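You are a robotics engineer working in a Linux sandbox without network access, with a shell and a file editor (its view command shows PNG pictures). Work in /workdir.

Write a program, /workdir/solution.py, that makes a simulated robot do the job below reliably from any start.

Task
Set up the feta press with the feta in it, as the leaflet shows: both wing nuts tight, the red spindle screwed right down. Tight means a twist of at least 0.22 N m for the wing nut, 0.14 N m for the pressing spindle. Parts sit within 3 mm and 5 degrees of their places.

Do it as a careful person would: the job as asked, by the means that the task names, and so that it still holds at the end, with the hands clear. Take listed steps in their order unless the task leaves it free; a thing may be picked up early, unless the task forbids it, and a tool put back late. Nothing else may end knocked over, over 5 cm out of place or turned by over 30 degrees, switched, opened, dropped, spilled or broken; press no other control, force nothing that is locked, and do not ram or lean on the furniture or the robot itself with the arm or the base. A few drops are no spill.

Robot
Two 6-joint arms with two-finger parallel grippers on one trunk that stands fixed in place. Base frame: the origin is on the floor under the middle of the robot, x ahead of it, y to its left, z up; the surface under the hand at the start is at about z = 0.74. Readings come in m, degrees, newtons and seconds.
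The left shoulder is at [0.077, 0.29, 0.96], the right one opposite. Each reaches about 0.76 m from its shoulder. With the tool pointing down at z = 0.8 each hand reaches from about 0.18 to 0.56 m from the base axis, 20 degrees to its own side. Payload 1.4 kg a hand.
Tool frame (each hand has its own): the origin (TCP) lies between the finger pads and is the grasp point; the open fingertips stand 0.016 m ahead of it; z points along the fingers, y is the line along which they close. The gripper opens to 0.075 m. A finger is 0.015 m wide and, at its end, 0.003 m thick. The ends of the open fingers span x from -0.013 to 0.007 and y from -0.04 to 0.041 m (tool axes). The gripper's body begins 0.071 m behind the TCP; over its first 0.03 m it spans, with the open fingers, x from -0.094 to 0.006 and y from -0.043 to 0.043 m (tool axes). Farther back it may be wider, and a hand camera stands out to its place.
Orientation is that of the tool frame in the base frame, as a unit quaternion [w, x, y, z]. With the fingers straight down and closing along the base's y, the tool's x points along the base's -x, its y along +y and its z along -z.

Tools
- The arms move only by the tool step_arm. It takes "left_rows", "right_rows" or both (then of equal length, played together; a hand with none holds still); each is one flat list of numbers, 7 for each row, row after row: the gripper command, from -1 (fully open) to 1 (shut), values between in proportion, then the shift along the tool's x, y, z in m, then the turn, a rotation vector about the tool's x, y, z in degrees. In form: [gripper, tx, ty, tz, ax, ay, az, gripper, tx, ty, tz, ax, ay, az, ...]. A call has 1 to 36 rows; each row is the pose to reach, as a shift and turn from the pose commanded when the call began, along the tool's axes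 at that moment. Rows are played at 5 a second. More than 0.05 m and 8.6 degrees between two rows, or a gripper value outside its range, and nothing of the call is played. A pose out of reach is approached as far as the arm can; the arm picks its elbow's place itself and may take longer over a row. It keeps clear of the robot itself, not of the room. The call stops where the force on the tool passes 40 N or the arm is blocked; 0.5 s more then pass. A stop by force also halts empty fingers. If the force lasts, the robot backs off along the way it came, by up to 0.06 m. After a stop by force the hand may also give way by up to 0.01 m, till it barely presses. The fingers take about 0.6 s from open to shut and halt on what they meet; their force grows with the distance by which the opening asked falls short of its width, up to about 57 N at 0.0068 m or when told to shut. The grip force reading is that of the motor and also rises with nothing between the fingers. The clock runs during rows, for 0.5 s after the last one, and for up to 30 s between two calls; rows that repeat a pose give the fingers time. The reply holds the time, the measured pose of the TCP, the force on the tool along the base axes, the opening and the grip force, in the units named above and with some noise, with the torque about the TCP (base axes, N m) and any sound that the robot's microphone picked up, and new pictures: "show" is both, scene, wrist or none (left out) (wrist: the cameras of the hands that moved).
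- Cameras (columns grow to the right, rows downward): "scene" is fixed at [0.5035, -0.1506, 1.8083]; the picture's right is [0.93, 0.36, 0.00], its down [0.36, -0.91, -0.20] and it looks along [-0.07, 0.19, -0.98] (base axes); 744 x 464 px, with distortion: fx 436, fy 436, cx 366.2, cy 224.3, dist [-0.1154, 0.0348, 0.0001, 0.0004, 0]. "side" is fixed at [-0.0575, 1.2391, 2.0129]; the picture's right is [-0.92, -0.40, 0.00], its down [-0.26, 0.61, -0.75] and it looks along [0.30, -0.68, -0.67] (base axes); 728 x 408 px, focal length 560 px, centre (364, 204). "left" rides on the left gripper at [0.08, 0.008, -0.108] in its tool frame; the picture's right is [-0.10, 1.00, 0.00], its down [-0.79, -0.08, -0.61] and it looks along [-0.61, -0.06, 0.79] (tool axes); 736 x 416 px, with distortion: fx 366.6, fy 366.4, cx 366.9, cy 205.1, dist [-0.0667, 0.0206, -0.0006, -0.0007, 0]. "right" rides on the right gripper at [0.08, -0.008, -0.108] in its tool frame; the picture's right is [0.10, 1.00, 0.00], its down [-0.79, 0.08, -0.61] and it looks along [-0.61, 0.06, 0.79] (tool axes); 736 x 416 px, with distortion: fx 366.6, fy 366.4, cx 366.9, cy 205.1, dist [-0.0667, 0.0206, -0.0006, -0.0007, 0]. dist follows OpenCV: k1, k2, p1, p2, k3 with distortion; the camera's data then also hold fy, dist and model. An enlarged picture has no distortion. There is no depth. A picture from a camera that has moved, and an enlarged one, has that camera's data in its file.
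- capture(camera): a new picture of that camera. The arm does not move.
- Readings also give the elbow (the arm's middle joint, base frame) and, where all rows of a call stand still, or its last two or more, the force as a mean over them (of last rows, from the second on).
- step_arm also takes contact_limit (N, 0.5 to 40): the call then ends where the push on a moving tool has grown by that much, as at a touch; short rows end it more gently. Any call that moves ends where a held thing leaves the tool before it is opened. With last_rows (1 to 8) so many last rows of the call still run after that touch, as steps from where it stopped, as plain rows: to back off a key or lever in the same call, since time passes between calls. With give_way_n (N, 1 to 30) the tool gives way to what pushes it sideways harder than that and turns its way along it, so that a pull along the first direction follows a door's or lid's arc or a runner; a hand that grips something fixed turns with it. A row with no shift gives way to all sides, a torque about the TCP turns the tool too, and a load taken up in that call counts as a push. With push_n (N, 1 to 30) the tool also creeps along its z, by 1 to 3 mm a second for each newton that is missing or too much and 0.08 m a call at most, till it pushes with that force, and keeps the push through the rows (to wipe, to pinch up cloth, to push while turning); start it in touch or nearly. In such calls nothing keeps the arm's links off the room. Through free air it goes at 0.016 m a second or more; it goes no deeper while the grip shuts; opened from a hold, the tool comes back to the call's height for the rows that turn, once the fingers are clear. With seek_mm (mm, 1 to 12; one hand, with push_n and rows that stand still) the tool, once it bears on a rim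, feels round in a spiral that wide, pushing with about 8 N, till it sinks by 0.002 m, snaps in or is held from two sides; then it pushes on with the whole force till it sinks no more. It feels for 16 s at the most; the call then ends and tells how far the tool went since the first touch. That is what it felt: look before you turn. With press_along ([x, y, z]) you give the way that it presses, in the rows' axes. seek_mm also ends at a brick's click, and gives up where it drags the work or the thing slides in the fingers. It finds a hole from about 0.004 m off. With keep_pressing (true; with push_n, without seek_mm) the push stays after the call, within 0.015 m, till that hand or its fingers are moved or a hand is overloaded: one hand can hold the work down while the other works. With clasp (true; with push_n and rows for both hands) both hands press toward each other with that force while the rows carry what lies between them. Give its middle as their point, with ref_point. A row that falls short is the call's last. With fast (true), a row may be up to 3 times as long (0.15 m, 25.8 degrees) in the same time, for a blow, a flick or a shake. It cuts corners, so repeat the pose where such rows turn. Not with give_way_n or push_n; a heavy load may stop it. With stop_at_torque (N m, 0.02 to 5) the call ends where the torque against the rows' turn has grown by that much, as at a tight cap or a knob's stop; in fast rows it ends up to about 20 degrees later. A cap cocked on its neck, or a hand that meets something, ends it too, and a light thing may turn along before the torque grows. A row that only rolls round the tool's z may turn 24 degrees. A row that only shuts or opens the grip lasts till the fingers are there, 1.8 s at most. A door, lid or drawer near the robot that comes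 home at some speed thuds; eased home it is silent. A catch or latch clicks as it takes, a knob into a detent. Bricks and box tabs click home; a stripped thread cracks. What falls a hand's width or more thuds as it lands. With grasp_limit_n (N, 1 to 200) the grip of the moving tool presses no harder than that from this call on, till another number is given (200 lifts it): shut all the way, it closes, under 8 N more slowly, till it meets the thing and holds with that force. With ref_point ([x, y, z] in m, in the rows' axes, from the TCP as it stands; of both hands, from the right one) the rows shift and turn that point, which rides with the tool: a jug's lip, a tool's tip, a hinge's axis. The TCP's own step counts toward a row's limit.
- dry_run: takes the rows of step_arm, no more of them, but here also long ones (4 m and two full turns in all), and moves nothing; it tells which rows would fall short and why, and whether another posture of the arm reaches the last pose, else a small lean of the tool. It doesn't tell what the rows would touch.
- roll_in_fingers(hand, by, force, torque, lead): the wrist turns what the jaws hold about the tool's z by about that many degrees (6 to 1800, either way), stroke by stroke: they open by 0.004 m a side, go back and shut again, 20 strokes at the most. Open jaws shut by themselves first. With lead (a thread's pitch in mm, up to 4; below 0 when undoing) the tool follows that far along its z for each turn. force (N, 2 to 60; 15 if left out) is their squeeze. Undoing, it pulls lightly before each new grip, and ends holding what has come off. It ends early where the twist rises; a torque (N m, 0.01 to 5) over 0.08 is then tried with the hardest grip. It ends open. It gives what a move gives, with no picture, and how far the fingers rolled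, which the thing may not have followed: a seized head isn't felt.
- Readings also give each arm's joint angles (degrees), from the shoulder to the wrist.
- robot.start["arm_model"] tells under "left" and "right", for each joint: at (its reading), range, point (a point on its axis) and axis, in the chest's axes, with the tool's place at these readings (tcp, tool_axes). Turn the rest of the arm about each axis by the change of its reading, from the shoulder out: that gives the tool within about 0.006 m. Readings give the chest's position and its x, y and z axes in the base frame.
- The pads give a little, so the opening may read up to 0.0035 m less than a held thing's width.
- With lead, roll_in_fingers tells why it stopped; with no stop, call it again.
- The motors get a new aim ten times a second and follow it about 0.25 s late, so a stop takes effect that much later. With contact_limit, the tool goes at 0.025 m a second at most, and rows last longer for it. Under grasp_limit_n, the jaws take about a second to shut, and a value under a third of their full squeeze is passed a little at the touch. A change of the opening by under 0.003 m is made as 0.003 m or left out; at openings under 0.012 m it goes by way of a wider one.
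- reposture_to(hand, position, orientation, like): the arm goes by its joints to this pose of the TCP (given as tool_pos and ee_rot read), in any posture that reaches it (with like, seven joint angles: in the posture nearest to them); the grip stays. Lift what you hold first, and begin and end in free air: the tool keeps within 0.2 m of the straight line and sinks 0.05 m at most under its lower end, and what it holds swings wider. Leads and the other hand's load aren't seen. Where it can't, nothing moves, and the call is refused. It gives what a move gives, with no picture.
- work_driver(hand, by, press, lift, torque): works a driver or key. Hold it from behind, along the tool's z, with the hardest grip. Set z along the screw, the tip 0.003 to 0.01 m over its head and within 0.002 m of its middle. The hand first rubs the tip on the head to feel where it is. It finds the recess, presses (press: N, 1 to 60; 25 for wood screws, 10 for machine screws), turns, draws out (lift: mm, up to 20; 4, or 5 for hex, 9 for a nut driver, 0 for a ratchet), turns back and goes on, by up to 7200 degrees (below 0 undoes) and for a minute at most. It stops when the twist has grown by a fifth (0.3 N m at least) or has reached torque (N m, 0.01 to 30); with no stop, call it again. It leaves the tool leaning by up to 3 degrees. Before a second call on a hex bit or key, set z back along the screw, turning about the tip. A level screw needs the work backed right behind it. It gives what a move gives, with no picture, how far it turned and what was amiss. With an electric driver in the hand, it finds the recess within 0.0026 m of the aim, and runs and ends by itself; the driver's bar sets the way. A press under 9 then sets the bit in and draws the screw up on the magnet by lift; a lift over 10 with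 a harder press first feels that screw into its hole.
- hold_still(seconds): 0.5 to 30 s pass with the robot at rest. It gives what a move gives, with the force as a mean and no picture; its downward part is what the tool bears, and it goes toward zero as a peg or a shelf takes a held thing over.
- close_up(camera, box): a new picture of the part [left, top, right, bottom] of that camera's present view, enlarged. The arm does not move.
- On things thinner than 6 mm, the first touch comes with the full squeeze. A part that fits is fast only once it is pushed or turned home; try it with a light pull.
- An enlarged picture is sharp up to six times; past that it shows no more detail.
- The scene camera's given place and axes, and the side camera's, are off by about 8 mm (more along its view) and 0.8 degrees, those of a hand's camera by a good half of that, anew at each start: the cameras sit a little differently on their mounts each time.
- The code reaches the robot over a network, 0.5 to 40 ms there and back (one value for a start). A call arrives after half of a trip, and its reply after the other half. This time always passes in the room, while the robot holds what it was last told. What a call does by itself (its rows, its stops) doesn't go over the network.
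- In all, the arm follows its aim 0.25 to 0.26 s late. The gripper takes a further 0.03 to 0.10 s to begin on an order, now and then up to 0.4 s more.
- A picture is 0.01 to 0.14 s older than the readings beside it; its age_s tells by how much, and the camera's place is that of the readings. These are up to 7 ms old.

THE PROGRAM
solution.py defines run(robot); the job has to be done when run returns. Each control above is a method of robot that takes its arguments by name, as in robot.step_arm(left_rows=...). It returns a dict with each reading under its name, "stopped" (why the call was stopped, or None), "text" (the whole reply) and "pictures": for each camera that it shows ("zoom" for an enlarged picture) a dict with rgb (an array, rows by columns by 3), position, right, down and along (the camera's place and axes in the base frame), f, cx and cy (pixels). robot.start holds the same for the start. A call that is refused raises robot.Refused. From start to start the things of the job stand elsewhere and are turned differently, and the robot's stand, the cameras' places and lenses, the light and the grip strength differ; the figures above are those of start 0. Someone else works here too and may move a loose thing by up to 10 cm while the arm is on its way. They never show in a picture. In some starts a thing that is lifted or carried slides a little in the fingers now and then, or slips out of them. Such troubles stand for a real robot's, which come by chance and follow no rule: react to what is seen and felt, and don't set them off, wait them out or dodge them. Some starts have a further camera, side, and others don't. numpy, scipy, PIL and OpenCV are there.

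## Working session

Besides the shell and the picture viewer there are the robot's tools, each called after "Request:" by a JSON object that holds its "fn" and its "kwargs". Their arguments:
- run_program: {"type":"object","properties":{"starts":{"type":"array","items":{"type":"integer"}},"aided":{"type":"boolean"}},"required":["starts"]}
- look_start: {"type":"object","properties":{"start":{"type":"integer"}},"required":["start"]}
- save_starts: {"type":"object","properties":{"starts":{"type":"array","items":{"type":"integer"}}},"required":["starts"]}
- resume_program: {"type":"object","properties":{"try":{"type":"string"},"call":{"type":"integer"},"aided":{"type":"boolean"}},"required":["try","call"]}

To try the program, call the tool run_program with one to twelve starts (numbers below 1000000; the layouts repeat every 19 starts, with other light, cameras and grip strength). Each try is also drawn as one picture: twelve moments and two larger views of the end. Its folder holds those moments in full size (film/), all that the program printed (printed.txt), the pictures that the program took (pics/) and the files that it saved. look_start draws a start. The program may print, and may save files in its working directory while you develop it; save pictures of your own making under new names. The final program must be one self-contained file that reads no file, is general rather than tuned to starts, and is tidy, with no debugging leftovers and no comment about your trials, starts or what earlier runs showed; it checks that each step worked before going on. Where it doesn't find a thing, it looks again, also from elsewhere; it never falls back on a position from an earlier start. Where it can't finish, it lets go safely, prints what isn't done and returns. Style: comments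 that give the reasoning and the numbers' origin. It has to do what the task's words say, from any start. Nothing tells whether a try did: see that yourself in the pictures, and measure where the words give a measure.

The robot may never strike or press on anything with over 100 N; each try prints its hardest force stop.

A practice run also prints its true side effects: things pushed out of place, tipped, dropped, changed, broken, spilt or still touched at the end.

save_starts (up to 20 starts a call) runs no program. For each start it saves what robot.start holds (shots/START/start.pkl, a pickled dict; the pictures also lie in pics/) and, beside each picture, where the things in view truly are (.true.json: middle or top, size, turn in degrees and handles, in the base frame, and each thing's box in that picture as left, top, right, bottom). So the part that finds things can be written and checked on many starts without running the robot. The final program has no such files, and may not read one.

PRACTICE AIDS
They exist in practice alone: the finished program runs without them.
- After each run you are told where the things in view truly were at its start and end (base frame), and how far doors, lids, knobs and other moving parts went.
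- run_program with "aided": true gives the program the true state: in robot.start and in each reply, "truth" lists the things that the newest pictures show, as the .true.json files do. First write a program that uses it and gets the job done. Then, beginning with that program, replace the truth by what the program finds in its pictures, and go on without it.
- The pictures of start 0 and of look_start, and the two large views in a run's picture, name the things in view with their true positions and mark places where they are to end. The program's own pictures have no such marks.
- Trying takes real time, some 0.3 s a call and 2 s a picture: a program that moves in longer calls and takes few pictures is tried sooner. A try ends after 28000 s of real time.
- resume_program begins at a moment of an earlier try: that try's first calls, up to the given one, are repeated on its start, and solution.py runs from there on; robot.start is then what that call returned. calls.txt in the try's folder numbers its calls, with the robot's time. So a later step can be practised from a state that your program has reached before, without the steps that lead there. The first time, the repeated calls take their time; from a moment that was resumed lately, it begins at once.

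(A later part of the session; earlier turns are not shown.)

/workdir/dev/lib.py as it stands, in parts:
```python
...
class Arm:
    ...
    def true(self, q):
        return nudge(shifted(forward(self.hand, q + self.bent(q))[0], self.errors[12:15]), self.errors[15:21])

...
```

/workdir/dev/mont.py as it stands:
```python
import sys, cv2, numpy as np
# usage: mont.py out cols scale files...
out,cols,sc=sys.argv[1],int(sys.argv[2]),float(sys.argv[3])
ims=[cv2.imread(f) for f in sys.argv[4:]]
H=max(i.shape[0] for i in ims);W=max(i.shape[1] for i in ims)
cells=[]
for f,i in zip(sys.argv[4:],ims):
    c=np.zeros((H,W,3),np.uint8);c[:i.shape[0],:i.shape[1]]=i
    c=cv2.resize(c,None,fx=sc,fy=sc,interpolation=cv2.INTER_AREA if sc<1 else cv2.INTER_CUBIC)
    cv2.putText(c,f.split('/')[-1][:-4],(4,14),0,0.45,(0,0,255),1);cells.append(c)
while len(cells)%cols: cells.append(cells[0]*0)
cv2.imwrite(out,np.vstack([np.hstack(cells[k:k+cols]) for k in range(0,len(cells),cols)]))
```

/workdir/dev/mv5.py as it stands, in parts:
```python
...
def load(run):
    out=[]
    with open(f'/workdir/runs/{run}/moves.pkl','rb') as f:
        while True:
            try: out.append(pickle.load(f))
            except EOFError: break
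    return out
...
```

```bash
cd /workdir; F="route rows\|steer miss\|see base\|see bar\|see drain\|see tray\|see mould\|see green\|see plate\|see spindle\|see tube"; dev/lg 035_start60 318 365 200 | grep -v "$F" | cut -c1-190
```

```text
 318 402.7 aim [0.3 1.5 29.6 0. -0.2 -0.2] stray 1.8 infingers [-0.3 0.1 0. -0.3 -0. -0.1]
 319 404.1 step l 2 p [444.8 160.2 899.9] q [-32 24 97 52 12 101] w31.6 g55 F [-0.7, 1.2, -1.3] M [0.03, -0.03, 0.01] 
 320 405.0 step l 2 p [445.5 159.5 901.1] q [-32 25 96 53 12 100] w31.6 g55 F [-0.9, 1.3, 0.6] M [0.0, -0.03, -0.02] 
 321 405.9 step l 2 p [443.8 160.2 898.9] q [-32 25 96 53 12 100] w31.6 g55 F [0.1, 1.1, -0.9] M [-0.02, -0.02, -0.01] 
 322 406.8 step l 2 p [443.7 161.1 898.] q [-32 24 97 52 12 100] w31.6 g55 F [1.0, -0.7, -1.4] M [0.02, 0.01, 0.0] 
 323 406.8 aim [-0.8 0.9 28. 0.1 -0. -0.1] stray 1.4 infingers [-0.4 0.2 0.1 -0.4 -0.1 -0.1]
 324 408.2 step l 2 p [446. 159.8 901.5] q [-32 24 96 53 12 100] w31.6 g55 F [-0.9, 0.0, -1.7] M [-0.02, 0.01, 0.02] 
 325 409.1 step l 2 p [443. 161.1 899.3] q [-32 24 97 53 12 100] w31.6 g55 F [0.8, -0.3, -0.7] M [0.02, -0.03, 0.02] 
 326 410.0 step l 2 p [445.5 159.2 900.1] q [-32 25 96 53 12 100] w31.6 g55 F [-1.4, 1.8, -1.1] M [0.02, -0.01, 0.02] 
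 327 410.9 step l 2 p [444.5 159.4 899.3] q [-32 24 96 53 12 100] w31.6 g55 F [0.0, 0.6, -0.9] M [0.02, 0.01, -0.02] 
 328 410.9 aim [0.5 -0.2 29.8 0.1 -0. 0.2] stray 0.9 infingers [-0.2 0.1 -0.1 -0.3 0.2 -0.2]
 329 413.2 step l 2 {'contact_limit': 4} p [444. 159.8 877.4] q [-32 26 100 48 12 101] w31.6 g55 F [-0.9, 1.3, -0.9] M [-0.01, -0.04, 0.03] STOP stopped in row 1 (left hand): touch; the comm
 330 414.3 step l 2 {'contact_limit': 8} p [444.6 160.1 870.4] q [-32 27 101 47 12 101] w31.6 g55 F [0.2, -0.8, 0.7] M [0.06, -0.02, -0.01] 
 330 414.3 >> release left 
 331 415.3 step l 1 p [444.4 160.2 870.1] q [-32 27 100 47 12 101] w38.6 g0 F [0.38, -0.12, 0.58] M [0.04, 0.03, 0.0] 
 332 416.2 step l 2 p [437.9 151.6 906.8] q [-34 24 96 54 13 99] w38.6 g0 F [1.2, 0.1, 0.1] M [-0.04, 0.0, 0.05] 
 333 416.2 EST bar[-0.3, -0.2, 110.9, -0.5] dra[0.2, 0.3, 27.1, -0.4] mou[-0.2, 0.6, 34.5, 0.1] pla[-0.9, 1.1, 73.6, -0.1] tub[87.4, 0.3, 24.7, -60.0] tub[-88.8, 0.2, 25.1, -0.1] tra[-0.8, -
 333 416.2 TRU tra[-0.7, -0.7, 33.0]+0 dra[0.0, 0.0, 42.0]-1 mou[-0.7, 0.7, 61.0]+0 fet[-0.7, -0.7, 54.0]+0 pla[-0.7, 0.7, 89.0]-1 bar[-0.7, 0.7, 117.0]-1 tub[-88.4, 1.0, 67.0]-90 tub[87.7, 
 333 416.2 CHECKPOINT nut1 after call 333
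 333 416.2 >> start_thread nut 
 333 416.2 leg nut right grasp [0. 11.1 21.1] z [0.0, -0.92, -0.38] y [-1.0, -0.0, -0.0] via [320.7 -84.6 755.5] cpu 3.6
 333 416.2 >> take right nut 
 334 428.1 step l 36 p [218. 529.6 978.4] q [51 10 94 74 3 27] w38.6 g0 F [1.1, 1.8, 0.4] M [-0.01, 0.03, -0.03] 
 335 431.6 step l 15 p [103.5 533.4 1000.6] q [81 6 94 80 0 1] w38.6 g0 F [0.1, 0.11, 0.13] M [0.04, -0.01, -0.01] 
 336 439.3 step r 36 p [340.6 -256. 917.6] q [6 5 113 61 19 -81] w38.6 g0 F [1.4, -0.2, 1.1] M [0.0, -0.03, -0.03] 
 337 441.4 step r 8 p [335.7 -201.9 844.4] q [16 10 124 43 21 -90] w38.6 g0 F [0.6, 0.1, 0.6] M [0.03, 0.01, 0.01] 
 338 441.4 see nut right f366 True [0.56 0.85 n206] [0.79 0.99 n223] d [1.2 2.2 -1.5 -4.5 14.7 -1.4]
 339 441.4 see nut right f1426 True [0.77 0.98 n222] d [-0.1 -0.5 0.5 -0.4 1.5 1.2]
 339 441.4 !! take the nut lies otherwise than planned
 339 441.4 !! start_thread the nut lies otherwise than planned
 339 441.4 TROUBLE the nut lies otherwise than planned
 339 441.4 >> recover 
 339 441.4 >> start_thread nut 
 339 441.4 leg nut right grasp [-3.2 9.9 22.5] z [0.27, -0.82, -0.5] y [-0.95, -0.31, -0.0] via [365.1 -97.8 755.5] cpu 3.5
 339 441.4 >> take right nut 
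 340 446.8 step r 5 p [337.5 -207.4 839.5] q [10 12 125 44 29 -97] w38.6 g0 F [-0.51, 0.28, 0.27] M [0.01, -0.01, -0.03] 
 341 446.8 see nut right f366 True [0.82 1.00 n223] [0.82 1.00 n223] d [-0.4 0.2 -0.1 -0.1 0.2 0.]
 342 446.8 see nut right f1397 True [0.75 0.99 n223] d [-0. -0.1 0.1 -0. 0.1 0.2]
 343 448.2 step r 1 {'grasp_limit_n': 200} p [337.8 -207.9 838.8] q [10 12 125 44 29 -97] w54.5 g0 F [-0.77, 0.23, 0.3] M [0.0, 0.0, 0.03] 
 344 449.3 step r 3 p [334.8 -201.8 792.2] q [12 19 129 33 29 -96] w54.5 g0 F [-1.1, 0.1, 1.0] M [0.01, -0.05, 0.03] 
 345 449.3 see nut right f366 True [0.77 0.98 n212] [0.78 0.99 n212] d [0. 0.7 0.2 -0.1 0.2 0.1]
 346 449.3 see nut right f1398 True [0.72 0.97 n212] d [0.1 -0.1 0. -0. -0.1 0.1]
 347 450.5 step r 2 p [334.5 -198.2 788.1] q [12 20 129 31 29 -95] w54.5 g0 F [-0.2, -0.3, 0.2] M [-0.01, -0.02, 0.03] 
 348 452.1 step r 2 {'contact_limit': 5} p [331.5 -187.1 770.5] q [15 23 131 26 29 -92] w54.5 g0 F [0.2, -0.2, -0.4] M [-0.05, 0.0, 0.01] 
 349 453.0 step r 2 p [332.2 -188. 770.5] q [14 23 130 26 29 -92] w54.5 g0 F [-0.1, 0.2, 0.5] M [0.0, -0.01, 0.03] 
 350 453.9 step r 2 {'contact_limit': 3} p [331.8 -187.7 770.2] q [14 23 130 26 29 -92] w54.5 g0 F [0.4, -0.6, 2.0] M [-0.03, 0.09, -0.02] STOP stopped in row 2 (right hand): touch; the comm
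 351 454.9 step r 2 {'contact_limit': 3} p [331.8 -187.7 770.1] q [14 23 130 26 29 -92] w54.5 g0 F [0.8, -0.3, 2.7] M [0.02, 0.08, 0.0] STOP stopped in row 2 (right hand): touch; the command
 352 456.2 step r 1 {'grasp_limit_n': 30} p [331.8 -188.1 770.6] q [14 23 130 26 30 -92] w40.0 g27 F [-0.32, -0.08, 0.38] M [0.0, -0.01, -0.03] 
 353 457.1 step r 2 p [332.3 -188.9 796.8] q [14 18 129 32 29 -92] w40.0 g27 F [1.2, -0.1, -0.7] M [0.03, 0.02, 0.01] 
 354 457.1 see nut right f366 True [0.82 0.95 n202] [0.82 0.95 n202] d [-0.2 0.6 0.7 -0.2 0.1 0.3]
 355 457.1 see nut right f1338 True [0.76 0.95 n203] d [0.1 -0.2 0.1 -0. -0.1 0.]
 355 457.1 taken [-0.6 0. -0.3 -0.2 0.6 -0.2]
 355 457.1 leg nut right grasp [-3.1 9. 23.] z [0.27, -0.82, -0.51] y [-0.95, -0.31, -0.01] via [365.1 -97.8 755.5] cpu 3.6
 355 457.1 >> hover right 
 356 464.1 step r 13 p [362.1 -97.1 802.] q [55 48 94 51 -35 -49] w40.0 g26 F [-0.36, -0.7, 0.43] M [0.01, 0.03, 0.0] 
 357 464.1 see nut right f366 True [0.83 0.97 n202] [0.83 0.98 n202] d [-0. 0. -0.1 -0.1 0.3 -0.1]
 358 464.1 see nut right f1327 True [0.77 0.98 n202] d [0. -0. 0.1 -0. -0.1 -0.]
 358 464.1 aim [-0.3 2.3 21.8 0.5 0.6 -0.2] stray 2.4 infingers [-0.6 0.1 -0.3 -0.4 0.7 -0.3]
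 358 464.1 >> set_down right 
 359 465.3 step r 2 p [362. -99.2 787.] q [55 50 95 49 -35 -49] w40.0 g26 F [-0.5, -0.6, -0.2] M [-0.03, 0.01, 0.02] 
 360 466.3 step r 2 {'contact_limit': 3} p [362.1 -100.4 781.5] q [55 51 95 48 -36 -49] w40.0 g26 F [-0.2, -0.1, 1.3] M [0.02, 0.03, 0.0] 
 360 466.3 >> release right 
 361 467.2 step r 1 p [361.8 -99.9 780.2] q [55 51 94 48 -36 -49] w47.0 g0 F [-0.48, -0.87, 0.64] M [0.01, -0.01, -0.03] 
 362 468.1 step r 2 p [349.6 -80.8 811.3] q [58 49 90 57 -35 -45] w47.0 g0 F [0.9, 0.5, -1.6] M [0.0, -0.03, 0.01] 
 363 468.1 see nut right f366 True [0.75 0.54 n208] [0.75 0.52 n163] d [0.5 1.1 0.6 -1.3 -1.2 1.2]
 364 468.1 see nut right f1452 True [0.72 0.58 n214] d [-0.2 0.4 0.8 0.8 0.4 -0.2]
 364 468.1 leg nut left grasp [-1.4 0. 18.9] z [0.13, 0.0, -0.99] y [0.0, 1.0, 0.0] direct cpu 0.3
 364 468.1 >> take left nut 
 365 476.4 step r 35 p [106. -543. 997.5] q [-81 6 95 80 0 -1] w47.0 g0 F [-0.28, -0.47, 0.0] M [-0.01, 0.03, -0.01] 
```

```bash
cd /workdir; F="route rows\|steer miss\|see base\|see bar\|see drain\|see tray\|see mould\|see green\|see plate\|see spindle\|see tube"; dev/lg 035_start73 1012 1056 200 | grep -v "$F" | cut -c1-190; dev/lg 035_start73 1084 1114 200 | grep -v "$F" | cut -c1-170 | grep -v "step"; ls runs/035_start73/ov | grep "^10[2-9]" | tr '\n' ' '
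```

```text
1012 1404.5 step l 2 {'contact_limit': 5} p [388.4 -185.9 780.5] q [-58 63 55 32 13 -24] w54.8 g0 F [-2.1, 2.7, -0.3] M [0.0, -0.04, -0.02] 
1013 1405.5 step l 2 p [389.8 -188. 778.9] q [-58 64 54 32 13 -24] w54.8 g0 F [-1.9, 2.1, 0.3] M [0.02, 0.0, -0.02] 
1014 1406.4 step l 2 p [388.3 -185. 775.2] q [-59 63 55 32 13 -24] w54.8 g0 F [1.3, -2.0, -0.3] M [0.0, -0.01, 0.0] 
1015 1407.4 step l 2 p [390.3 -188.1 781.4] q [-58 63 54 32 13 -23] w54.8 g0 F [-1.1, 2.1, 0.8] M [-0.01, 0.01, -0.07] 
1016 1408.3 step l 2 p [389.6 -187.3 779.9] q [-59 63 54 32 13 -24] w54.8 g0 F [0.6, -0.7, 0.5] M [0.01, 0.04, 0.02] 
1017 1409.8 step l 1 {'grasp_limit_n': 30} p [389.5 -186.9 779.3] q [-58 63 55 32 13 -24] w40.0 g29 F [0.17, -0.37, 0.75] M [0.04, 0.02, -0.01] 
1018 1410.7 step l 2 p [389.4 -186.4 801.2] q [-58 62 52 36 13 -24] w40.0 g29 F [0.5, -0.8, -1.2] M [-0.01, 0.01, 0.04] 
1019 1410.7 see nut left f366 True [0.78 0.97 n206] [0.78 0.95 n205] d [-0.4 0.2 0.8 0.3 0.6 0.1]
1020 1410.7 see nut left f1203 True [0.76 0.99 n206] d [-0.3 0.1 0.1 -0.2 0.1 0.1]
1020 1410.7 taken [0.2 -0.1 -0.9 0.1 0.8 -0.3]
1020 1410.7 leg nut left grasp [1.7 5.5 26.2] z [-0.16, -0.49, -0.86] y [0.95, -0.31, 0.0] direct cpu 0.3
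1020 1410.7 >> hover left 
1021 1416.0 step l 18 p [305.7 151.4 926.7] q [-41 3 114 66 28 -96] w40.0 g29 F [0.94, -0.74, -0.11] M [0.02, -0.03, -0.02] 
1022 1416.0 see nut left f366 True [0.79 0.94 n204] [0.79 0.93 n205] d [-0. -0. 0. -0. 0.2 0.3]
1023 1416.0 see nut left f1196 True [0.75 0.91 n206] d [-0.1 -0.1 0.1 -0. 0. 0.2]
1023 1416.0 aim [-0. -2.7 26.2 -0.7 0.3 0.7] stray 2.8 infingers [0.3 -0.1 -1.1 -0.2 0.9 -0.6]
1023 1416.0 >> line_up left 
1024 1418.2 step l 2 p [304.6 155.9 908.7] q [-41 3 118 61 29 -96] w5.2 g0 F [0.4, -0.1, 0.6] M [-0.02, 0.0, 0.02] STOP stopped in row 2 (left hand): the held thing left the tool; the comman
1024 1418.2 !! line_up the nut has slipped
1024 1418.2 !! start_thread the nut has slipped
1024 1418.2 TROUBLE the nut has slipped
1024 1418.2 >> recover 
1024 1418.2 >> shed left
1025 1420.7 hold l 0 {'seconds': 2} p [304.6 155.9 908.7] q [-41 3 118 61 29 -96] w0.0 g22 F [0.07, -0.14, -0.05] M [-0.03, 0.0, 0.01] 
1026 1421.8 step l 1 p [304.5 155.8 908.7] q [-41 3 118 61 29 -96] w74.7 g0 F [0.29, -0.04, -0.05] M [-0.02, 0.04, 0.03] 
1027 1422.8 step l 2 p [293.9 138.6 941.5] q [-45 3 110 71 29 -101] w74.7 g0 F [0.6, -0.7, -1.0] M [-0.01, -0.01, 0.0] 
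1027 1422.8 >> find_on_press nut
1028 1424.9 step l 8 p [350.3 125.1 961.3] q [-24 14 93 70 -1 -67] w74.7 g0 F [-0.91, 0.51, -0.15] M [-0.03, -0.02, -0.02] 
1029 1424.9 see nut left f366 False [0.41 0.24 n205] [0.46 0.69 n212] d [0. -0. 0. 0. 0. -0.]
1030 1424.9 see nut left f1333 False [0.38 0.32 n205] [0.31 0.36 n192] d [0. -0. 0. 0. 0. -0.]
1031 1430.3 step l 20 p [388.6 211.8 957.6] q [-20 17 90 71 -1 57] w74.7 g0 F [-0.44, -0.01, -0.17] M [-0.02, 0.03, 0.01] 
1032 1430.3 see nut left f366 False [0.44 0.44 n186] [0.49 0.58 n190] d [0. 0. 0. 0. -0. 0.]
1033 1430.3 see nut left f1413 False [0.43 0.46 n189] [0.36 0.54 n200] d [0. 0. 0. 0. -0. 0.]
1033 1430.3 >> find_again nut
1033 1430.3 >> take_stock nut
1034 1436.5 step l 24 p [119.3 532.1 998.9] q [81 6 95 80 0 1] w74.7 g0 F [-0.02, 0.74, 0.15] M [0.01, -0.02, 0.03] 
1047 1436.5 >> search nut 
1048 1444.3 step l 25 p [243.5 211.3 963.9] q [-27 -8 116 70 -1 5] w74.7 g0 F [-0.03, -0.47, 0.31] M [0.05, -0.01, 0.09] 
1049 1444.3 see nut left f366 True [0.64 0.97 n81] [0.71 1.00 n80] d [8.2 -11.7 0. 0. -0. 3.]
1049 1444.3 >> start_thread nut 
1050 1462.9 step l 16 p [409.5 80.9 872.9] q [-42 47 67 74 10 50] w74.7 g0 F [-0.3, 0.1, -0.2] M [-0.01, 0.01, 0.0] 
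1051 1462.9 see nut left f366 False [0.25 0.05 n169] [0.47 0.50 n22] d [0. 0. 0. 0. -0. 0.]
1052 1462.9 see nut left f1417 False [0.15 0.00 n137] [0.31 0.82 n23] d [0. 0. 0. 0. -0. 0.]
1052 1462.9 !! start_thread the nut isn't where it was
1052 1462.9 TROUBLE the nut isn't where it was
1052 1462.9 >> recover 
1052 1462.9 >> find_again nut
1052 1462.9 >> take_stock nut
1053 1469.8 step l 30 p [118.8 533.5 998.1] q [81 6 95 79 0 1] w74.7 g0 F [-0.01, 1.3, 0.66] M [-0.02, 0.02, -0.01] 
1084 1524.9 see nut left f366 True [0.51 0.53 n21] [0.57 0.58 n24] d [-0.2 -0.4 -0. 0. 0. 1.9]
1084 1524.9 >> start_thread nut 
1086 1541.2 see nut left f366 False [0.37 0.26 n33] [0.00 0.00 n47] d [0. 0. 0. 0. 0. -0.]
1087 1541.2 see nut left f1292 False [0.36 0.49 n22] [0.00 0.00 n47] d [0. 0. 0. 0. 0. -0.]
1087 1541.2 !! start_thread the nut isn't where it was
1087 1541.2 TROUBLE the nut isn't where it was
1087 1541.2 >> recover 
1087 1541.2 >> find_on_press nut
1089 1544.7 see nut out of sight
1091 1549.7 see nut left f366 False [0.49 0.12 n25] [0.00 0.00 n31] d [-0. 0. 0. 0. 0. 0.]
1092 1549.7 see nut left f1416 False [0.33 0.66 n28] [0.00 0.00 n31] d [-0. 0. 0. 0. 0. 0.]
1092 1549.7 >> find_again nut
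1092 1549.7 >> take_stock nut
1106 1555.6 >> search nut 
1108 1562.8 see nut left f366 True [0.74 1.00 n22] [0.75 1.00 n22] d [-0.2 0.4 -0. -0. -0. 0.5]
1108 1562.8 >> start_thread nut 
1110 1579.5 see nut left f366 False [0.28 0.00 n109] [0.51 0.00 n111] d [-0. -0. 0. -0. -0. 0.]
1111 1579.5 see nut left f1285 False [0.16 0.00 n123] [0.13 0.00 n61] d [-0. -0. 0. -0. -0. 0.]
1111 1579.5 !! start_thread the nut isn't where it was
1111 1579.5 TROUBLE the nut isn't where it was
1111 1579.5 >> recover 
1111 1579.5 >> find_again nut
1111 1579.5 >> take_stock nut
1022_bar.jpg 1022_nut.jpg 1029_bar.jpg 1029_nut.jpg 1030_nut.jpg 1032_bar.jpg 1032_nut.jpg 1033_nut.jpg 1049_nut.jpg 1051_nut.jpg 1052_nut.jpg 1084_nut.jpg 1086_nut.jpg 1087_nut.jpg 1089_bar.jpg 1091_bar.jpg 1091_nut.jpg 1092_nut.jpg 
```

```bash
cd /workdir; python3 dev/mont.py /tmp/m.jpg 2 0.9 runs/035_start73/ov/1029_nut.jpg runs/035_start73/ov/1030_nut.jpg runs/035_start73/ov/1032_nut.jpg runs/035_start73/ov/1049_nut.jpg; cat dev/src/p40*.py | sed -n 95,290p
```

```text
        self.kind, self.shape, self.local, self.parent = kind, SHAPES.get(kind), local, parent
        self.index, self.tried = world.grow(cov, self), []  # tried: the grasps on it that haven't ended well

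    @property
    def T(self):
        return self.local if self.parent is None else self.parent.T @ self.local

    def slopes(self, n):
        """How the filter's n unknowns move this thing."""
        J = np.zeros((6, n)) if self.parent is None else self.parent.slopes(n)
        J[:, self.index] = about(-self.T[:3, 3]) @ turned(np.eye(3) if self.parent is None else self.parent.T[:3, :3])
        return J

    def correct(self, d):
        self.local = nudge(self.local, d)


class Arm:
    """The true tool pose is the read one with: an offset in each joint, a sag of each joint by its
    torque, a shift of the whole arm, a small rest that is new in each posture, and the play in the
    swing joint's gears, by which it lags behind its motor."""
    REST = np.r_[np.full(3, 0.7 * MM), np.full(3, 0.25 * DEG), 0.05 * DEG]
    PLAY = 0.12  # degrees to either side, as the hand's camera shows after moves to and fro

    def __init__(self, world, hand, reply):
        self.hand, self.world, self.parent = hand, world, None
        self.grip, self.held, self.pinch, self.asked = -1.0, None, 0.0, None  # pinch: the opening with which it took hold
        self.errors, self.lag = np.r_[np.zeros(6), np.array([0, 0, 0, 0.4, 0, 0]) * DEG, np.zeros(10)], 0.0
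        sigmas = np.r_[np.array([1, 1, 1, 3, 2, 3, 0, 0.2, 0.2, 0.4, 0.4, 0.2]) * DEG, [0.008] * 3, self.REST]
        self.index = world.grow(np.diag(sigmas ** 2), self)
        self.read = None
        self.note(reply)
        self.camera = Thing(world, hand, inv(self.read) @ Picture(reply["pictures"][hand]).told, spread(4.5, 0.35), self)

    def note(self, reply):
        w, x, y, z = reply[self.hand + "_ee_rot"]
        read = pose(reply[self.hand + "_tool_pos"], Rotation.from_quat([x, y, z, w]).as_matrix())
        q = joints(self.hand, read)
        if self.read is not None:
            moved, swung = gap(self.read, read), q[0] - self.q[0]
            self.lag = np.clip(self.lag - swung, -self.PLAY, self.PLAY)
            keep = np.exp(-np.r_[[np.linalg.norm(moved[:3]) / 0.2 + np.linalg.norm(moved[3:]) / (60 * DEG)] * 6, abs(swung) / self.PLAY])
            rest, P = self.index[15:], self.world.P
            self.errors[15:] *= keep
            P[rest] *= keep[:, None]
            P[:, rest] *= keep
            P[rest, rest] += (1 - keep ** 2) * self.REST ** 2
        self.read, self.q = read, q
        self.width, self.squeeze = reply[self.hand + "_gripper_width"], reply[self.hand + "_gripper_force"]
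        self.force = np.array(reply.get(self.hand + "_mean force", reply[self.hand + "_wrist_force"]))
        self.correct(0)

    def bent(self, q):
        """By how many degrees the joints truly stand past these readings."""
        bent = (self.errors[:6] + self.errors[6:12] * weight_torques(*forward(self.hand, q))) / DEG
        bent[0] += self.lag + self.errors[21] / DEG
        return bent

    def true(self, q):
        return nudge(shifted(forward(self.hand, q + self.bent(q))[0], self.errors[12:15]), self.errors[15:21])

    def aim(self, T):
        """The joint readings at which the tool truly is at T. A swing of under 0.04 degrees (0.3 mm) isn't
        worth crossing the play for."""
        q = joints(self.hand, shifted(nudge(T, -self.errors[15:21]), -self.errors[12:15]))
        q = q - self.bent(q - self.bent(q))
        swing = q[0] - self.q[0]
        q[0] += self.lag + np.sign(swing) * self.PLAY if abs(swing) > 0.04 else -swing
        return q

    def aims(self, tools):
        """The same to a degree, for many poses at once."""
        return joints(self.hand, tools - np.pad(self.errors[12:15, None], ((0, 1), (3, 0)))) - self.bent(np.array([0, 30, 70, 65, 0, 0]))

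    def correct(self, d):
        self.errors = self.errors + d
        self.T = self.true(self.q)

    def slopes(self, n):
        T, points, axes = forward(self.hand, self.q + self.bent(self.q))
        turns = np.c_[np.cross(points + self.errors[12:15], axes), axes].T
        J = np.zeros((6, n))
        J[:, self.index] = np.c_[turns, turns * weight_torques(T, points, axes), np.eye(6)[:, :3], about(-self.T[:3, 3]), turns[:, 0]]
        return J


class World:
    FLOOR = spread(0.1, 0.08)  # what one fit is good for at best, given the shapes' own errors

    def __init__(self, start):
        self.P, self.members = np.zeros((0, 0)), []
        self.arms = {hand: Arm(self, hand, start) for hand in HANDS}
        self.scene = Thing(self, "scene", Picture(start["pictures"]["scene"]).told, spread((7, 7, 12), 0.6))
        self.things, self.base = [], None
        self.edge = 0.15  # x of the table's front edge; it can't be nearer than the robot's own beam

    def grow(self, cov, member):
        n = len(self.P)
        self.P = np.pad(self.P, (0, len(cov)))
        self.P[n:, n:] = cov
        self.members.append(member)
        return np.arange(n, len(self.P))

    def add(self, kind, T, cov):
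        self.things.append(Thing(self, kind, T, cov))
        return self.things[-1]

    def all(self, *kinds):
        return [t for t in self.things if t.kind in kinds]

    def group(self, thing):
        """The thing and what rides on it."""
        return [thing] + [t for t in self.things if t.parent is thing]

    def loosen(self, thing, cov):
        """The thing may have moved on its parent by this much (in the room's axes)."""
        R = turned(np.eye(3) if thing.parent is None else thing.parent.T[:3, :3])
        self.P[np.ix_(thing.index, thing.index)] += R.T @ cov @ R

    def reset(self, thing, T, cov, parent=None):
        """Forgets where the thing was."""
        self.P[thing.index] = self.P[:, thing.index] = 0
        thing.parent, thing.local = parent, T if parent is None else inv(parent.T) @ T
        self.loosen(thing, cov)

    def attach(self, thing, parent, cov):
        """From now on the thing moves with this parent."""
        n, T, before = len(self.P), thing.T, thing.slopes(len(self.P))
        thing.parent, thing.local = parent, T if parent is None else inv(parent.T) @ T
        after = thing.slopes(n)
        own = after[:, thing.index].copy()
        after[:, thing.index] = 0
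        F = np.eye(n)
        F[thing.index] = np.linalg.solve(own, before - after)
        self.P = F @ self.P @ F.T
        self.loosen(thing, cov)

    def relative(self, thing, other):
        """How the unknowns nudge the thing as seen from the other (or from the room)."""
        n = len(self.P)
        return about(thing.T[:3, 3]) @ (thing.slopes(n) - (0 if other is None else other.slopes(n)))

    def doubt(self, thing, other=None):
        J = self.relative(thing, other)
        return J @ self.P @ J.T + spread(0.05, 0.05)

    def learn(self, J, info, pull):
        """Takes in a measurement of J @ unknowns, given as its information and information vector."""
        gain = self.P @ J.T @ np.linalg.inv(np.eye(len(J)) + info @ J @ self.P @ J.T)
        d = gain @ pull
        self.P = self.P - gain @ info @ J @ self.P
        self.P = (self.P + self.P.T) / 2
        for member in self.members:
            member.correct(d[member.index])

    def accept(self, thing, camera, fit):
        damp = np.linalg.inv(np.eye(6) + fit.info @ self.FLOOR)
        self.learn(self.relative(thing, camera), damp @ fit.info, damp @ fit.pull)

    def tie(self, thing, other, T, cov):
        """Takes in that the thing, as seen from the other, is at T."""
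        info = np.linalg.inv(cov)
        self.learn(self.relative(thing, other), info, info @ gap(thing.T, T))

    def blockers(self, thing, camera):
        found = [(t.shape, t.T, 0.7 * MM) for t in self.things if t is not thing and t.kind not in FLAT]
        for arm in self.arms.values():
            own = arm is camera.parent
            found += [(RAIL if own and s is PALM else s, T, (0.7 if own else 4) * MM) for s, T in gripper(arm.T, arm.width)]
        return found

    def ground(self, points):
        """The height of the table or board under each point."""
        height = np.full(points.shape[:-1], TABLE)
        for board in self.all("green board", "white board"):
            height[(np.abs(apply(inv(board.T), points)[..., :2]) < board.shape.points.max(0)[:2]).all(-1)] = TABLE + BOARD
        return height

    def settle(self, kind, T):
        """The pose, let down and tipped as it would come to rest, and by how much that is in doubt: much
        where a board's edge or the bar's cradles decide it."""
        shape = SHAPES[kind]
        if kind in ON_TABLE:
            return shifted(T, (TABLE - T[2, 3]) * Z), spread(0, 0)
        if kind == "bar":
            return shifted(T, (self.ground(T[None, :3, 3])[0] + CRADLED - T[2, 3]) * Z), spread((0, 0, 5), (1.5, 1.5, 0))
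        middle, arms = apply(T, shape.middle), (shape.cloud - shape.middle) @ T[:3, :3].T
        arms = arms[arms[:, 2] < arms[:, 2].min() + 4 * MM]
        ground = self.ground(middle + arms)
        tips = np.array(list(itertools.product(np.arange(-20, 21, 2), repeat=2)) if np.ptp(ground) else [(0, 0)]) * DEG
        heights = (ground - arms[:, 2] * np.cos(np.linalg.norm(tips, axis=1))[:, None] - np.sin(tips) @ (arms[:, [1, 0]] * [1, -1]).T).max(1)
        best = np.argmin(heights + 1e-3 * np.linalg.norm(tips, axis=1))
        R = Rotation.from_rotvec(np.r_[tips[best], 0]).as_matrix() @ T[:3, :3]
        doubtful = tips[best].any() or np.ptp(self.ground(middle + ring(8 * MM, 0, n=4)))
        return pose(np.r_[middle[:2], heights[best]] - R @ shape.middle, R), spread((0, 0, 1.5), (3, 3, 0)) * bool(doubtful)
```

View /tmp/m.jpg

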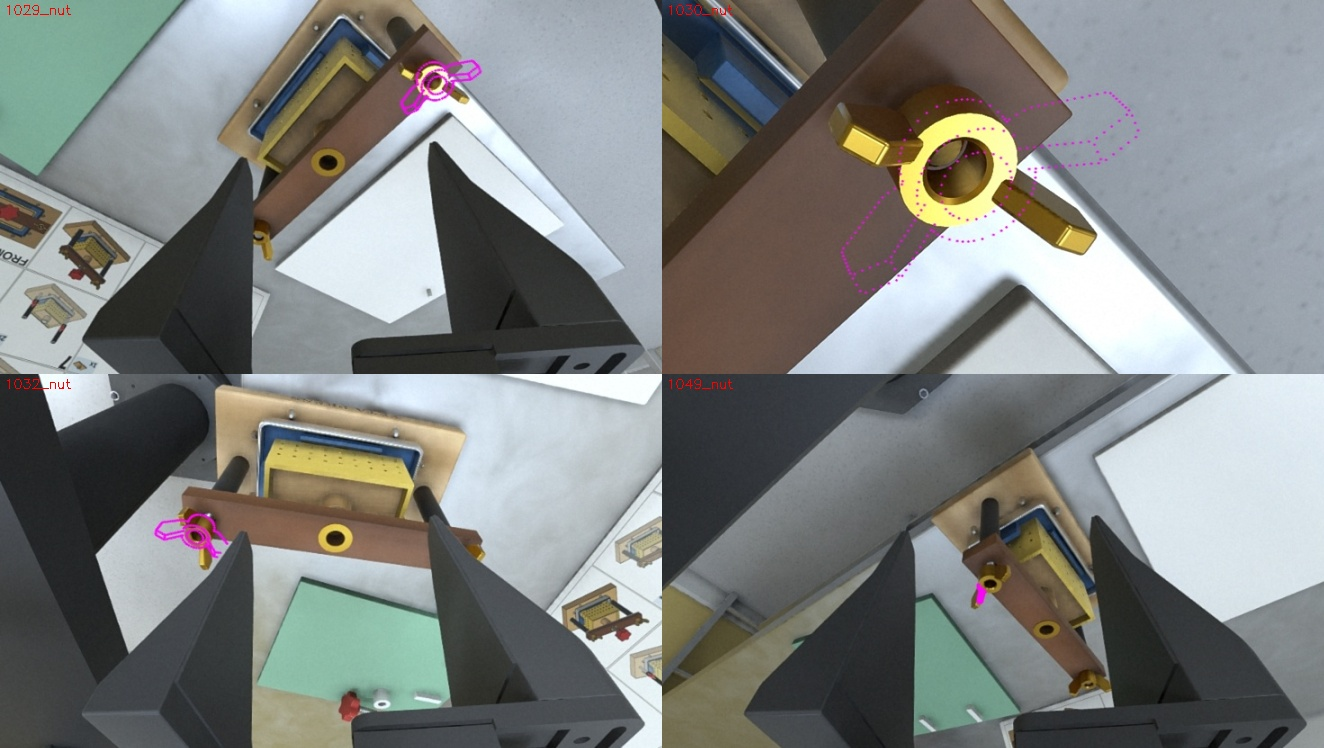

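```bash
cd /workdir; F="route rows\|steer miss\|see base\|see drain\|see tray\|see mould\|see green\|see plate\|see spindle\|see tube\|see nut"; dev/lg 035_start57 268 300 200 | grep -v "$F" | grep -v " step " | cut -c1-170; echo; dev/lg 035_start71 303 330 200 | grep -v "$F" | grep -v " step "| cut -c1-170; grep "TRU\|EST" runs/035_start71/log.txt | cut -c1-260
```

```text
 269 382.6 see bar left f366 True [0.74 0.61 n313] d [0. -0.5 1.7 -0.4 0.3 -0.1]
 270 382.6 EST dra[0.7, 0.2, 27.9, 0.2] mou[-0.5, 0.2, 34.6, 0.6] pla[-1.8, -0.3, 73.3, 0.3] tub[87.4, 0.3, 25.2, -59.9] tub[-87.9, -0.4, 25.1, 30.0] tra[0.4, -0.8, 23.6,
 270 382.6 TRU tra[1.0, -0.1, 33.0]+0 dra[1.0, -0.1, 42.0]+0 mou[0.1, 1.0, 61.0]+0 fet[-0.1, -1.0, 54.0]+0 pla[-1.0, 0.1, 89.0]+0 tub[-88.5, 0.2, 67.0]-52 tub[88.6, 0.7, 
 270 382.6 CHECKPOINT bar after call 270
 270 382.6 >> stack bar 
 273 416.7 see bar right f366 True [0.78 0.67 n355] [0.78 0.67 n355] d [0.5 -1.5 0.1 -0.5 0.7 -0.]
 273 416.7 !! stack there is no way to bring the bar to its place
 273 416.7 TROUBLE there is no way to bring the bar to its place
 273 416.7 >> recover 
 273 416.7 >> stack bar 
 275 448.1 see bar right f366 True [0.78 0.65 n359] [0.78 0.65 n359] d [-0.3 1.9 -0.1 0.2 -0.1 0.4]
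 275 448.1 !! stack there is no way to bring the bar to its place
 275 448.1 TROUBLE there is no way to bring the bar to its place
 275 448.1 >> recover 
 275 448.1 >> stack bar 
 277 479.4 see bar right f366 True [0.77 0.67 n361] [0.77 0.67 n361] d [0.3 0.9 0.3 0.1 -0.1 0.2]
 277 479.4 leg bar right grasp [-14. 2.8 15.4] z [0.0, -0.41, -0.91] y [0.0, 0.91, -0.41] via [466.2 -224.9 752.2] cpu 20.9
 277 479.4 >> take right bar 
 279 504.6 see bar right f366 True [0.79 0.82 n363] [0.84 0.86 n274] d [-1.6 -0.4 -0.2 -0.3 0.6 -0.2]
 282 507.1 see bar right f366 True [0.75 0.82 n290] [0.75 0.82 n290] d [-0.1 0. -0.4 0.1 0.3 -0.1]
 291 515.9 see bar right f366 True [0.75 0.76 n209] [0.75 0.76 n209] d [0.5 -0.3 0.3 0.5 0.2 0.4]
 291 515.9 taken [-0.8 -0.5 -0.6 -0.1 -0.6 -0.1]
 291 515.9 leg bar right grasp [-14.6 3.2 14.8] z [-0.01, -0.41, -0.91] y [0.0, 0.91, -0.41] via [478.5 -214.2 752.2] cpu 8.5
 291 515.9 >> hover right 
 293 529.0 see bar right f366 True [0.79 0.80 n211] [0.79 0.80 n211] d [-0. -0. 0.1 0.1 -0.1 0.1]
 293 529.0 aim [2.1 1.9 29.8 0.9 -0.3 0.2] stray 3.1 infingers [-0.8 -0.6 -0.7 -0.2 -0.7 -0.2]
 293 529.0 >> set_down right 
 295 531.1 >> release right 
 298 533.0 see bar right f366 True [0.81 0.83 n353] [0.81 0.83 n353] d [0.7 -1.1 -0.2 0.3 1.1 -0.1]
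 298 533.0 leg bar right grasp [-16.6 0. 18.7] z [0.26, 0.0, -0.97] y [0.0, 1.0, 0.0] via [442.6 10.4 740.] cpu 9.9
 298 533.0 >> take right bar 
 300 545.3 see bar right f366 True [0.85 0.81 n264] [0.85 0.81 n265] d [0.8 1.3 0.4 -0. 0. 0.1]

 305 431.0 see bar right f366 True [0.81 0.84 n294] [0.80 0.84 n325] d [1.7 -6.3 -5.1 -0.4 -1.2 0.7]
 308 433.3 see bar right f366 True [0.72 0.89 n335] [0.76 0.87 n425] d [3.5 -5.2 -3.6 -0.8 -0.2 -0.2]
 308 433.3 !! take the bar lies otherwise than planned
 308 433.3 !! stack the bar lies otherwise than planned
 308 433.3 TROUBLE the bar lies otherwise than planned
 308 433.3 >> recover 
 308 433.3 >> stack bar 
 310 460.1 see bar right f366 True [0.79 0.73 n433] [0.79 0.73 n433] d [-4.8 4.6 2.8 -0.8 5.6 0.1]
 310 460.1 !! stack there is no way to bring the bar to its place
 310 460.1 TROUBLE there is no way to bring the bar to its place
 310 460.1 >> recover 
 310 460.1 >> stack bar 
 312 491.4 see bar right f366 True [0.79 0.72 n433] [0.79 0.72 n433] d [-0.6 0.6 1.3 -0.3 0.3 -0.2]
 312 491.4 leg bar right grasp [0. 2.8 15.4] z [0.0, -0.41, -0.91] y [-0.0, -0.91, 0.41] via [444.1 5.7 740.] cpu 9.2
 312 491.4 >> take right bar 
 314 505.8 see bar right f366 True [0.82 0.83 n286] [0.82 0.90 n287] d [-0.8 1.2 -0.9 0.6 0.5 0.4]
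 317 507.9 see bar right f366 True [0.75 0.79 n337] [0.75 0.75 n337] d [0.7 -0.1 0.2 0.2 0.4 0.1]
 326 516.1 see bar right f366 True [0.77 0.83 n231] [0.77 0.75 n231] d [0.6 0.8 0.5 -0.2 0.2 -0.1]
 326 516.1 taken [0.5 0.7 0.9 0.2 -0.1 -0.]
 326 516.1 leg bar right grasp [-0.5 3.9 15.9] z [0.0, -0.41, -0.91] y [-0.0, -0.91, 0.41] via [437.6 24.5 740.] cpu 9.6
 326 516.1 >> hover right 
 328 529.5 see bar right f366 True [0.79 0.87 n233] [0.79 0.92 n233] d [-0.2 -0.1 0.2 -0.6 0.2 0.2]
 328 529.5 aim [2.7 -1.2 28.1 -0.8 -0.8 -0.3] stray 3.3 infingers [0.7 0.7 0.7 0.7 0. -0.1]
 328 529.5 >> set_down right 
 330 531.6 >> release right 
  85  146.4  EST tra[1.1, -0.4, 24.5, 0.6]
  85  146.4  TRU tra[0.0, 0.0, 33.0]+1
 113  178.1  EST dra[1.3, -0.4, 27.7, 0.3] tra[1.6, 0.1, 24.5, 0.4]
 113  178.1  TRU tra[0.0, 0.0, 33.0]+1 dra[-2.0, 0.2, 42.0]+1
 142  210.4  EST dra[0.7, -0.7, 27.7, 0.1] mou[0.7, 0.1, 34.2, 0.4] tra[1.4, -0.1, 24.6, 0.5]
 142  210.4  TRU tra[0.0, 0.0, 33.0]+1 dra[-1.0, 0.1, 42.0]+0 mou[0.0, 0.0, 61.0]+1
 197  296.0  EST dra[0.5, -0.5, 27.6, -0.1] mou[0.8, 0.3, 34.4, 0.2] tra[0.6, -0.1, 24.6, 0.5] fet[1.6, 3.5, 34.0, 0.3]
 197  296.0  TRU tra[0.0, 0.0, 33.0]+1 dra[-0.2, -2.0, 42.0]+1 mou[-0.3, -3.0, 61.0]+1 fet[-1.4, -3.9, 54.0]+2
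 234  334.4  EST dra[0.3, 0.3, 26.8, 0.2] mou[1.0, 0.9, 34.7, -0.0] pla[0.7, 0.1, 74.7, -0.3] tra[1.0, 1.0, 24.7, 0.0] fet[1.7, 4.0, 34.0, 0.2]
 234  334.4  TRU tra[0.0, 0.0, 33.0]+1 dra[-0.2, -2.0, 42.0]+1 mou[-0.3, -3.0, 61.0]+1 fet[-1.4, -3.9, 54.0]+2 pla[-0.2, -2.0, 89.0]+1
 264  368.8  EST dra[0.2, 0.7, 26.7, 0.2] mou[0.8, 1.3, 34.6, 0.0] pla[-0.4, 0.9, 73.0, -0.1] tub[87.9, -0.4, 25.2, -60.0] tra[0.8, 0.9, 24.6, 0.1] fet[1.6, 4.1, 34.0, 0.2]
 264  368.8  TRU tra[0.0, 0.0, 33.0]+1 dra[-0.2, -2.0, 42.0]+1 mou[-0.3, -3.0, 61.0]+1 fet[-1.4, -3.9, 54.0]+2 pla[-0.2, -2.0, 89.0]+1 tub[-87.5, 0.1, 67.0]+20
 302  415.5  EST dra[0.7, 0.9, 27.3, 0.2] mou[0.8, 1.6, 34.5, 0.1] pla[0.1, 1.1, 73.2, -0.2] tub[87.9, -0.6, 24.6, -60.2] tub[-88.7, -0.1, 25.2, -30.0] tra[0.8, 0.7, 24.4, 0.2] fet[1.7, 4.1, 34.0, 0.3]
 302  415.5  TRU tra[0.0, 0.0, 33.0]+1 dra[-0.2, -2.0, 42.0]+1 mou[-0.3, -3.0, 61.0]+1 fet[-1.4, -3.9, 54.0]+2 pla[-0.2, -2.0, 89.0]+1 tub[88.6, 0.7, 67.0]+51 tub[-87.5, 0.1, 67.0]+20
 362  585.1  EST bar[0.1, -1.0, 110.6, -0.2] dra[0.7, 0.9, 27.3, 0.3] mou[0.8, 1.7, 34.5, 0.2] pla[0.1, 1.3, 73.2, -0.1] tub[87.9, -0.5, 24.5, -60.2] tub[-88.7, -0.3, 24.7, -30.0] tra[0.8, 0.6, 24.4, 0.2] fet[1.7, 4.2, 34.0, 0.3]
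 362  585.1  TRU tra[0.0, 0.0, 33.0]+1 dra[-0.2, -2.0, 42.0]+1 mou[-0.3, -3.0, 61.0]+1 fet[-1.4, -3.9, 54.0]+2 pla[-0.2, -2.0, 89.0]+1 bar[0.1, 1.0, 117.0]+0 tub[88.6, 0.7, 67.0]+51 tub[-87.5, 0.1, 67.0]+20
```

View /workdir/runs/035_start71/film.png

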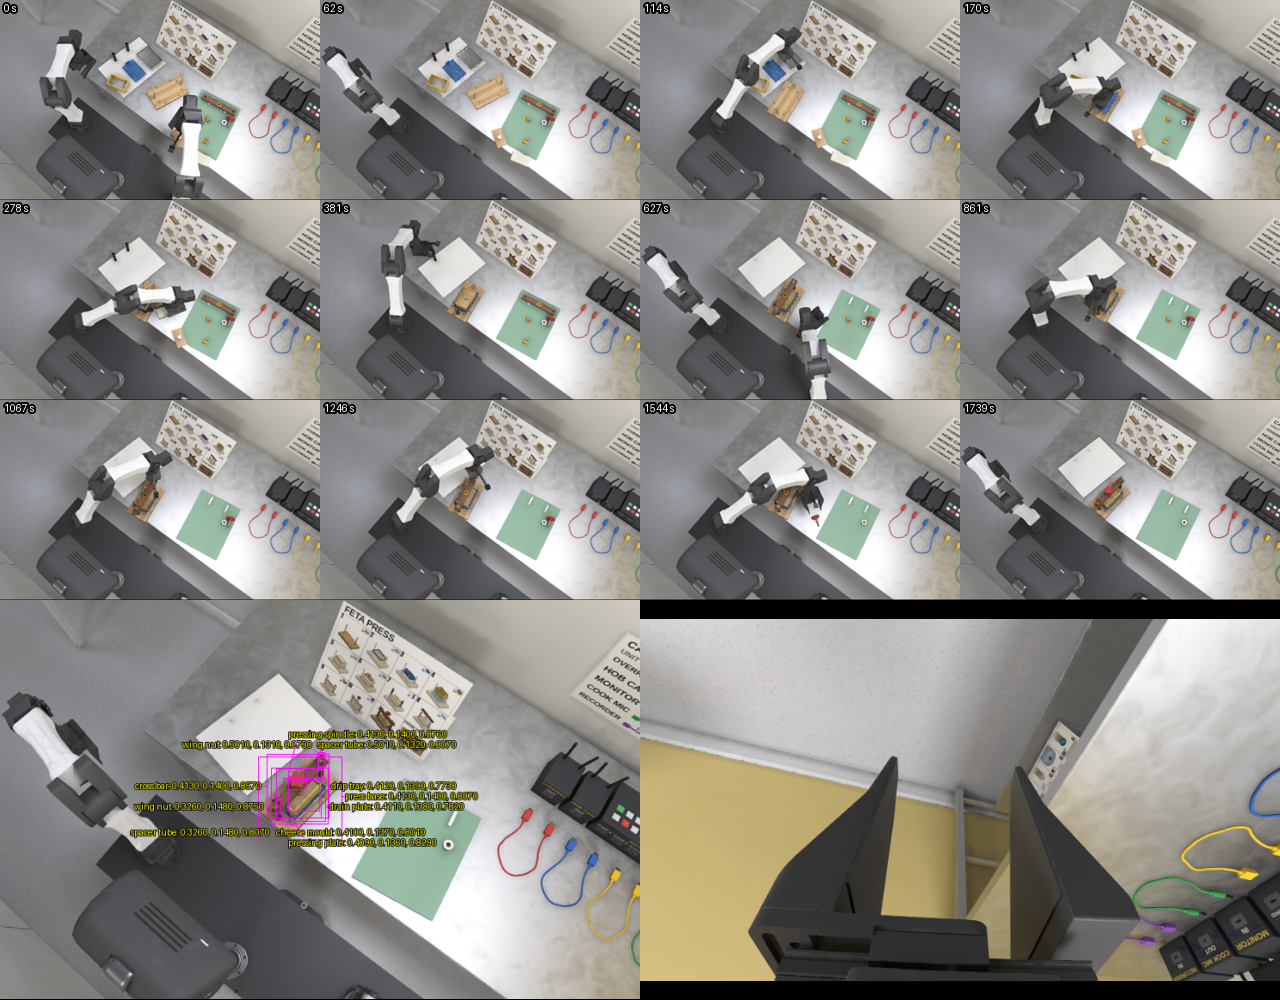

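```bash
cd /workdir; F="route rows\|steer miss\|see drain\|see tray\|see green\|see plate\|see spindle\|see tube\|see nut\|see bar"; dev/lg 035_start71 186 198 200 | grep -v "$F" | cut -c1-190; python3 -c "
import json,glob
d=json.load(open(glob.glob('/workdir/shots/14/pics/*scene*.true.json')[0])); print(json.dumps(d)[:1500])"
```

```text
 186 287.0 step l 2 p [388.4 146.9 879.] q [-22 32 87 62 1 -29] w54.5 g5 F [-0.8, 0.6, -2.1] M [-0.04, 0.0, 0.03] 
 187 287.9 step l 2 p [391. 146. 879.5] q [-22 32 86 62 1 -29] w54.5 g4 F [-0.7, 0.9, -2.4] M [0.04, 0.04, 0.0] 
 188 288.8 step l 2 p [389. 146.9 879.4] q [-22 32 87 62 1 -29] w54.5 g5 F [1.7, -0.4, -2.3] M [0.0, -0.04, -0.01] 
 189 288.8 see mould left f366 True [0.80 1.00 n123] [0.80 1.00 n122] d [0.3 0.6 -0. -0. 0. 0.1]
 189 288.8 see base left f366 True [0.75 0.64 n142] d [-0.1 0.3 0.6 0.1 0. 0.2]
 189 288.8 see feta left f366 True [0.79 0.73 n116] [0.80 0.73 n116] d [-0. 0.1 0.1 0. -0. 0.1]
 189 288.8 aim [-1. -0.7 60.8 -0.1 0.1 -0.3] stray 1.5 infingers [-0.3 -0.4 -0.5 0.6 -0.8 0.]
 190 290.1 step l 2 p [390.1 146.5 880.1] q [-22 32 87 62 1 -29] w54.5 g5 F [-1.3, 0.5, -2.6] M [0.01, -0.01, 0.03] 
 191 291.1 step l 2 p [390.1 147.3 879.8] q [-22 32 87 62 1 -29] w54.5 g4 F [1.6, -0.2, -1.9] M [-0.02, 0.0, -0.03] 
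 192 291.1 see mould left f366 True [0.81 1.00 n117] [0.80 1.00 n117] d [-0. 0.3 -0.1 0. -0. -0.]
 192 291.1 see base left f366 True [0.76 0.65 n135] d [-0. 0.1 0.1 0. 0. 0.]
 192 291.1 see feta left f366 True [0.79 0.75 n116] [0.79 0.75 n116] d [-0. 0. 0. 0. -0.1 0.]
 192 291.1 aim [0.4 -0.3 61.9 -0.1 -0.2 0.1] stray 0.6 infingers [-0.3 -0.4 -0.5 0.6 -0.9 -0.]
 193 293.4 step l 2 {'contact_limit': 3} p [388.8 147.4 851.3] q [-22 33 91 56 1 -29] w54.5 g5 F [0.4, 0.0, -1.3] M [-0.01, 0.01, -0.01] 
 194 294.4 step l 2 {'contact_limit': 4} p [389. 147.6 845.3] q [-22 34 92 55 1 -29] w54.5 g4 F [-0.4, 0.3, -2.2] M [-0.01, 0.0, 0.0] 
 194 294.4 >> release left 
 195 295.1 step l 1 p [388.4 148.4 845.6] q [-22 34 92 55 1 -29] w61.5 g0 F [-1.01, 0.06, -0.47] M [0.0, 0.01, -0.02] 
 196 296.0 step l 2 p [389.6 148.7 883.7] q [-22 32 86 63 1 -29] w61.5 g0 F [-0.3, 0.3, -0.2] M [0.05, -0.01, -0.03] 
 197 296.0 see mould left f366 True [0.84 0.96 n298] [0.84 0.96 n298] d [0.6 -2.7 -0.2 -0.1 0. -0.1]
 197 296.0 see base left f366 True [0.74 0.82 n214] d [-0. 1.8 -0.1 0.6 0. 0.4]
 197 296.0 see feta left f366 True [0.81 0.88 n52] [0.76 0.86 n43] d [-0.5 -3.5 -0.3 0.2 0. -0.1]
 197 296.0 EST dra[0.5, -0.5, 27.6, -0.1] mou[0.8, 0.3, 34.4, 0.2] tra[0.6, -0.1, 24.6, 0.5] fet[1.6, 3.5, 34.0, 0.3]
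 197 296.0 TRU tra[0.0, 0.0, 33.0]+1 dra[-0.2, -2.0, 42.0]+1 mou[-0.3, -3.0, 61.0]+1 fet[-1.4, -3.9, 54.0]+2
 197 296.0 CHECKPOINT plate after call 197
 197 296.0 >> stack plate 
 197 296.0 leg plate left grasp [0. 0. 33.] z [0.0, 0.0, -1.0] y [0.26, 0.97, 0.0] direct cpu 0.8
 197 296.0 >> take left plate 
 198 301.4 step l 16 p [329.3 -127.2 860.4] q [-54 60 41 79 1 -95] w61.5 g0 F [-1.0, 0.9, 0.0] M [0.0, 0.0, 0.0] 
{"time_s": 0.0, "things": [{"name": "press base", "centre": [0.507, 0.08, 0.807], "size": [0.22, 0.125, 0.134], "yaw": -24.0, "tilt": 0, "foot_top_z": [0.74, 0.874], "box": [364, 178, 461, 236]}, {"name": "drip tray", "centre": [0.614, 0.296, 0.761], "size": [0.14, 0.095, 0.018], "yaw": -102.0, "tilt": 0, "foot_top_z": [0.752, 0.77], "box": [380, 89, 431, 146]}, {"name": "drain plate", "centre": [0.495, 0.321, 0.766], "size": [0.131, 0.086, 0.028], "yaw": -102.0, "tilt": 0, "foot_top_z": [0.752, 0.78], "box": [337, 104, 384, 158]}, {"name": "cheese mould", "centre": [0.369, 0.335, 0.779], "size": [0.111, 0.066, 0.055], "yaw": 105.0, "tilt": 0, "foot_top_z": [0.752, 0.807], "box": [286, 116, 338, 171]}, {"name": "feta block", "centre": [0.304, -0.283, 0.76], "size": [0.1, 0.055, 0.04], "yaw": -76.0, "tilt": 0, "foot_top_z": [0.74, 0.78], "box": [391, 361, 441, 413]}, {"name": "pressing plate", "centre": [0.329, -0.127, 0.767], "size": [0.102, 0.057, 0.03], "yaw": 57.0, "tilt": 0, "foot_top_z": [0.752, 0.782], "box": [394, 326, 403, 342]}, {"name": "cross bar", "centre": [0.615, -0.199, 0.769], "size": [0.21, 0.032, 0.014], "yaw": -82.0, "tilt": 0, "foot_top_z": [0.762, 0.776], "box": [478, 244, 551, 326]}, {"name": "spacer tube", "centre": [0.482, 0.456, 0.795], "size": [0.018, 0.018, 0.086], "yaw": -102.0, "tilt": 0, "foot_top_z": [0.752, 0.838], "box": [325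, 72, 335, 97]}, {"name": "spacer tube", "centre": [0.579, 0.436, 0.795], "size": [0.018, 0.018, 0.086], "yaw": -102.0, 
```

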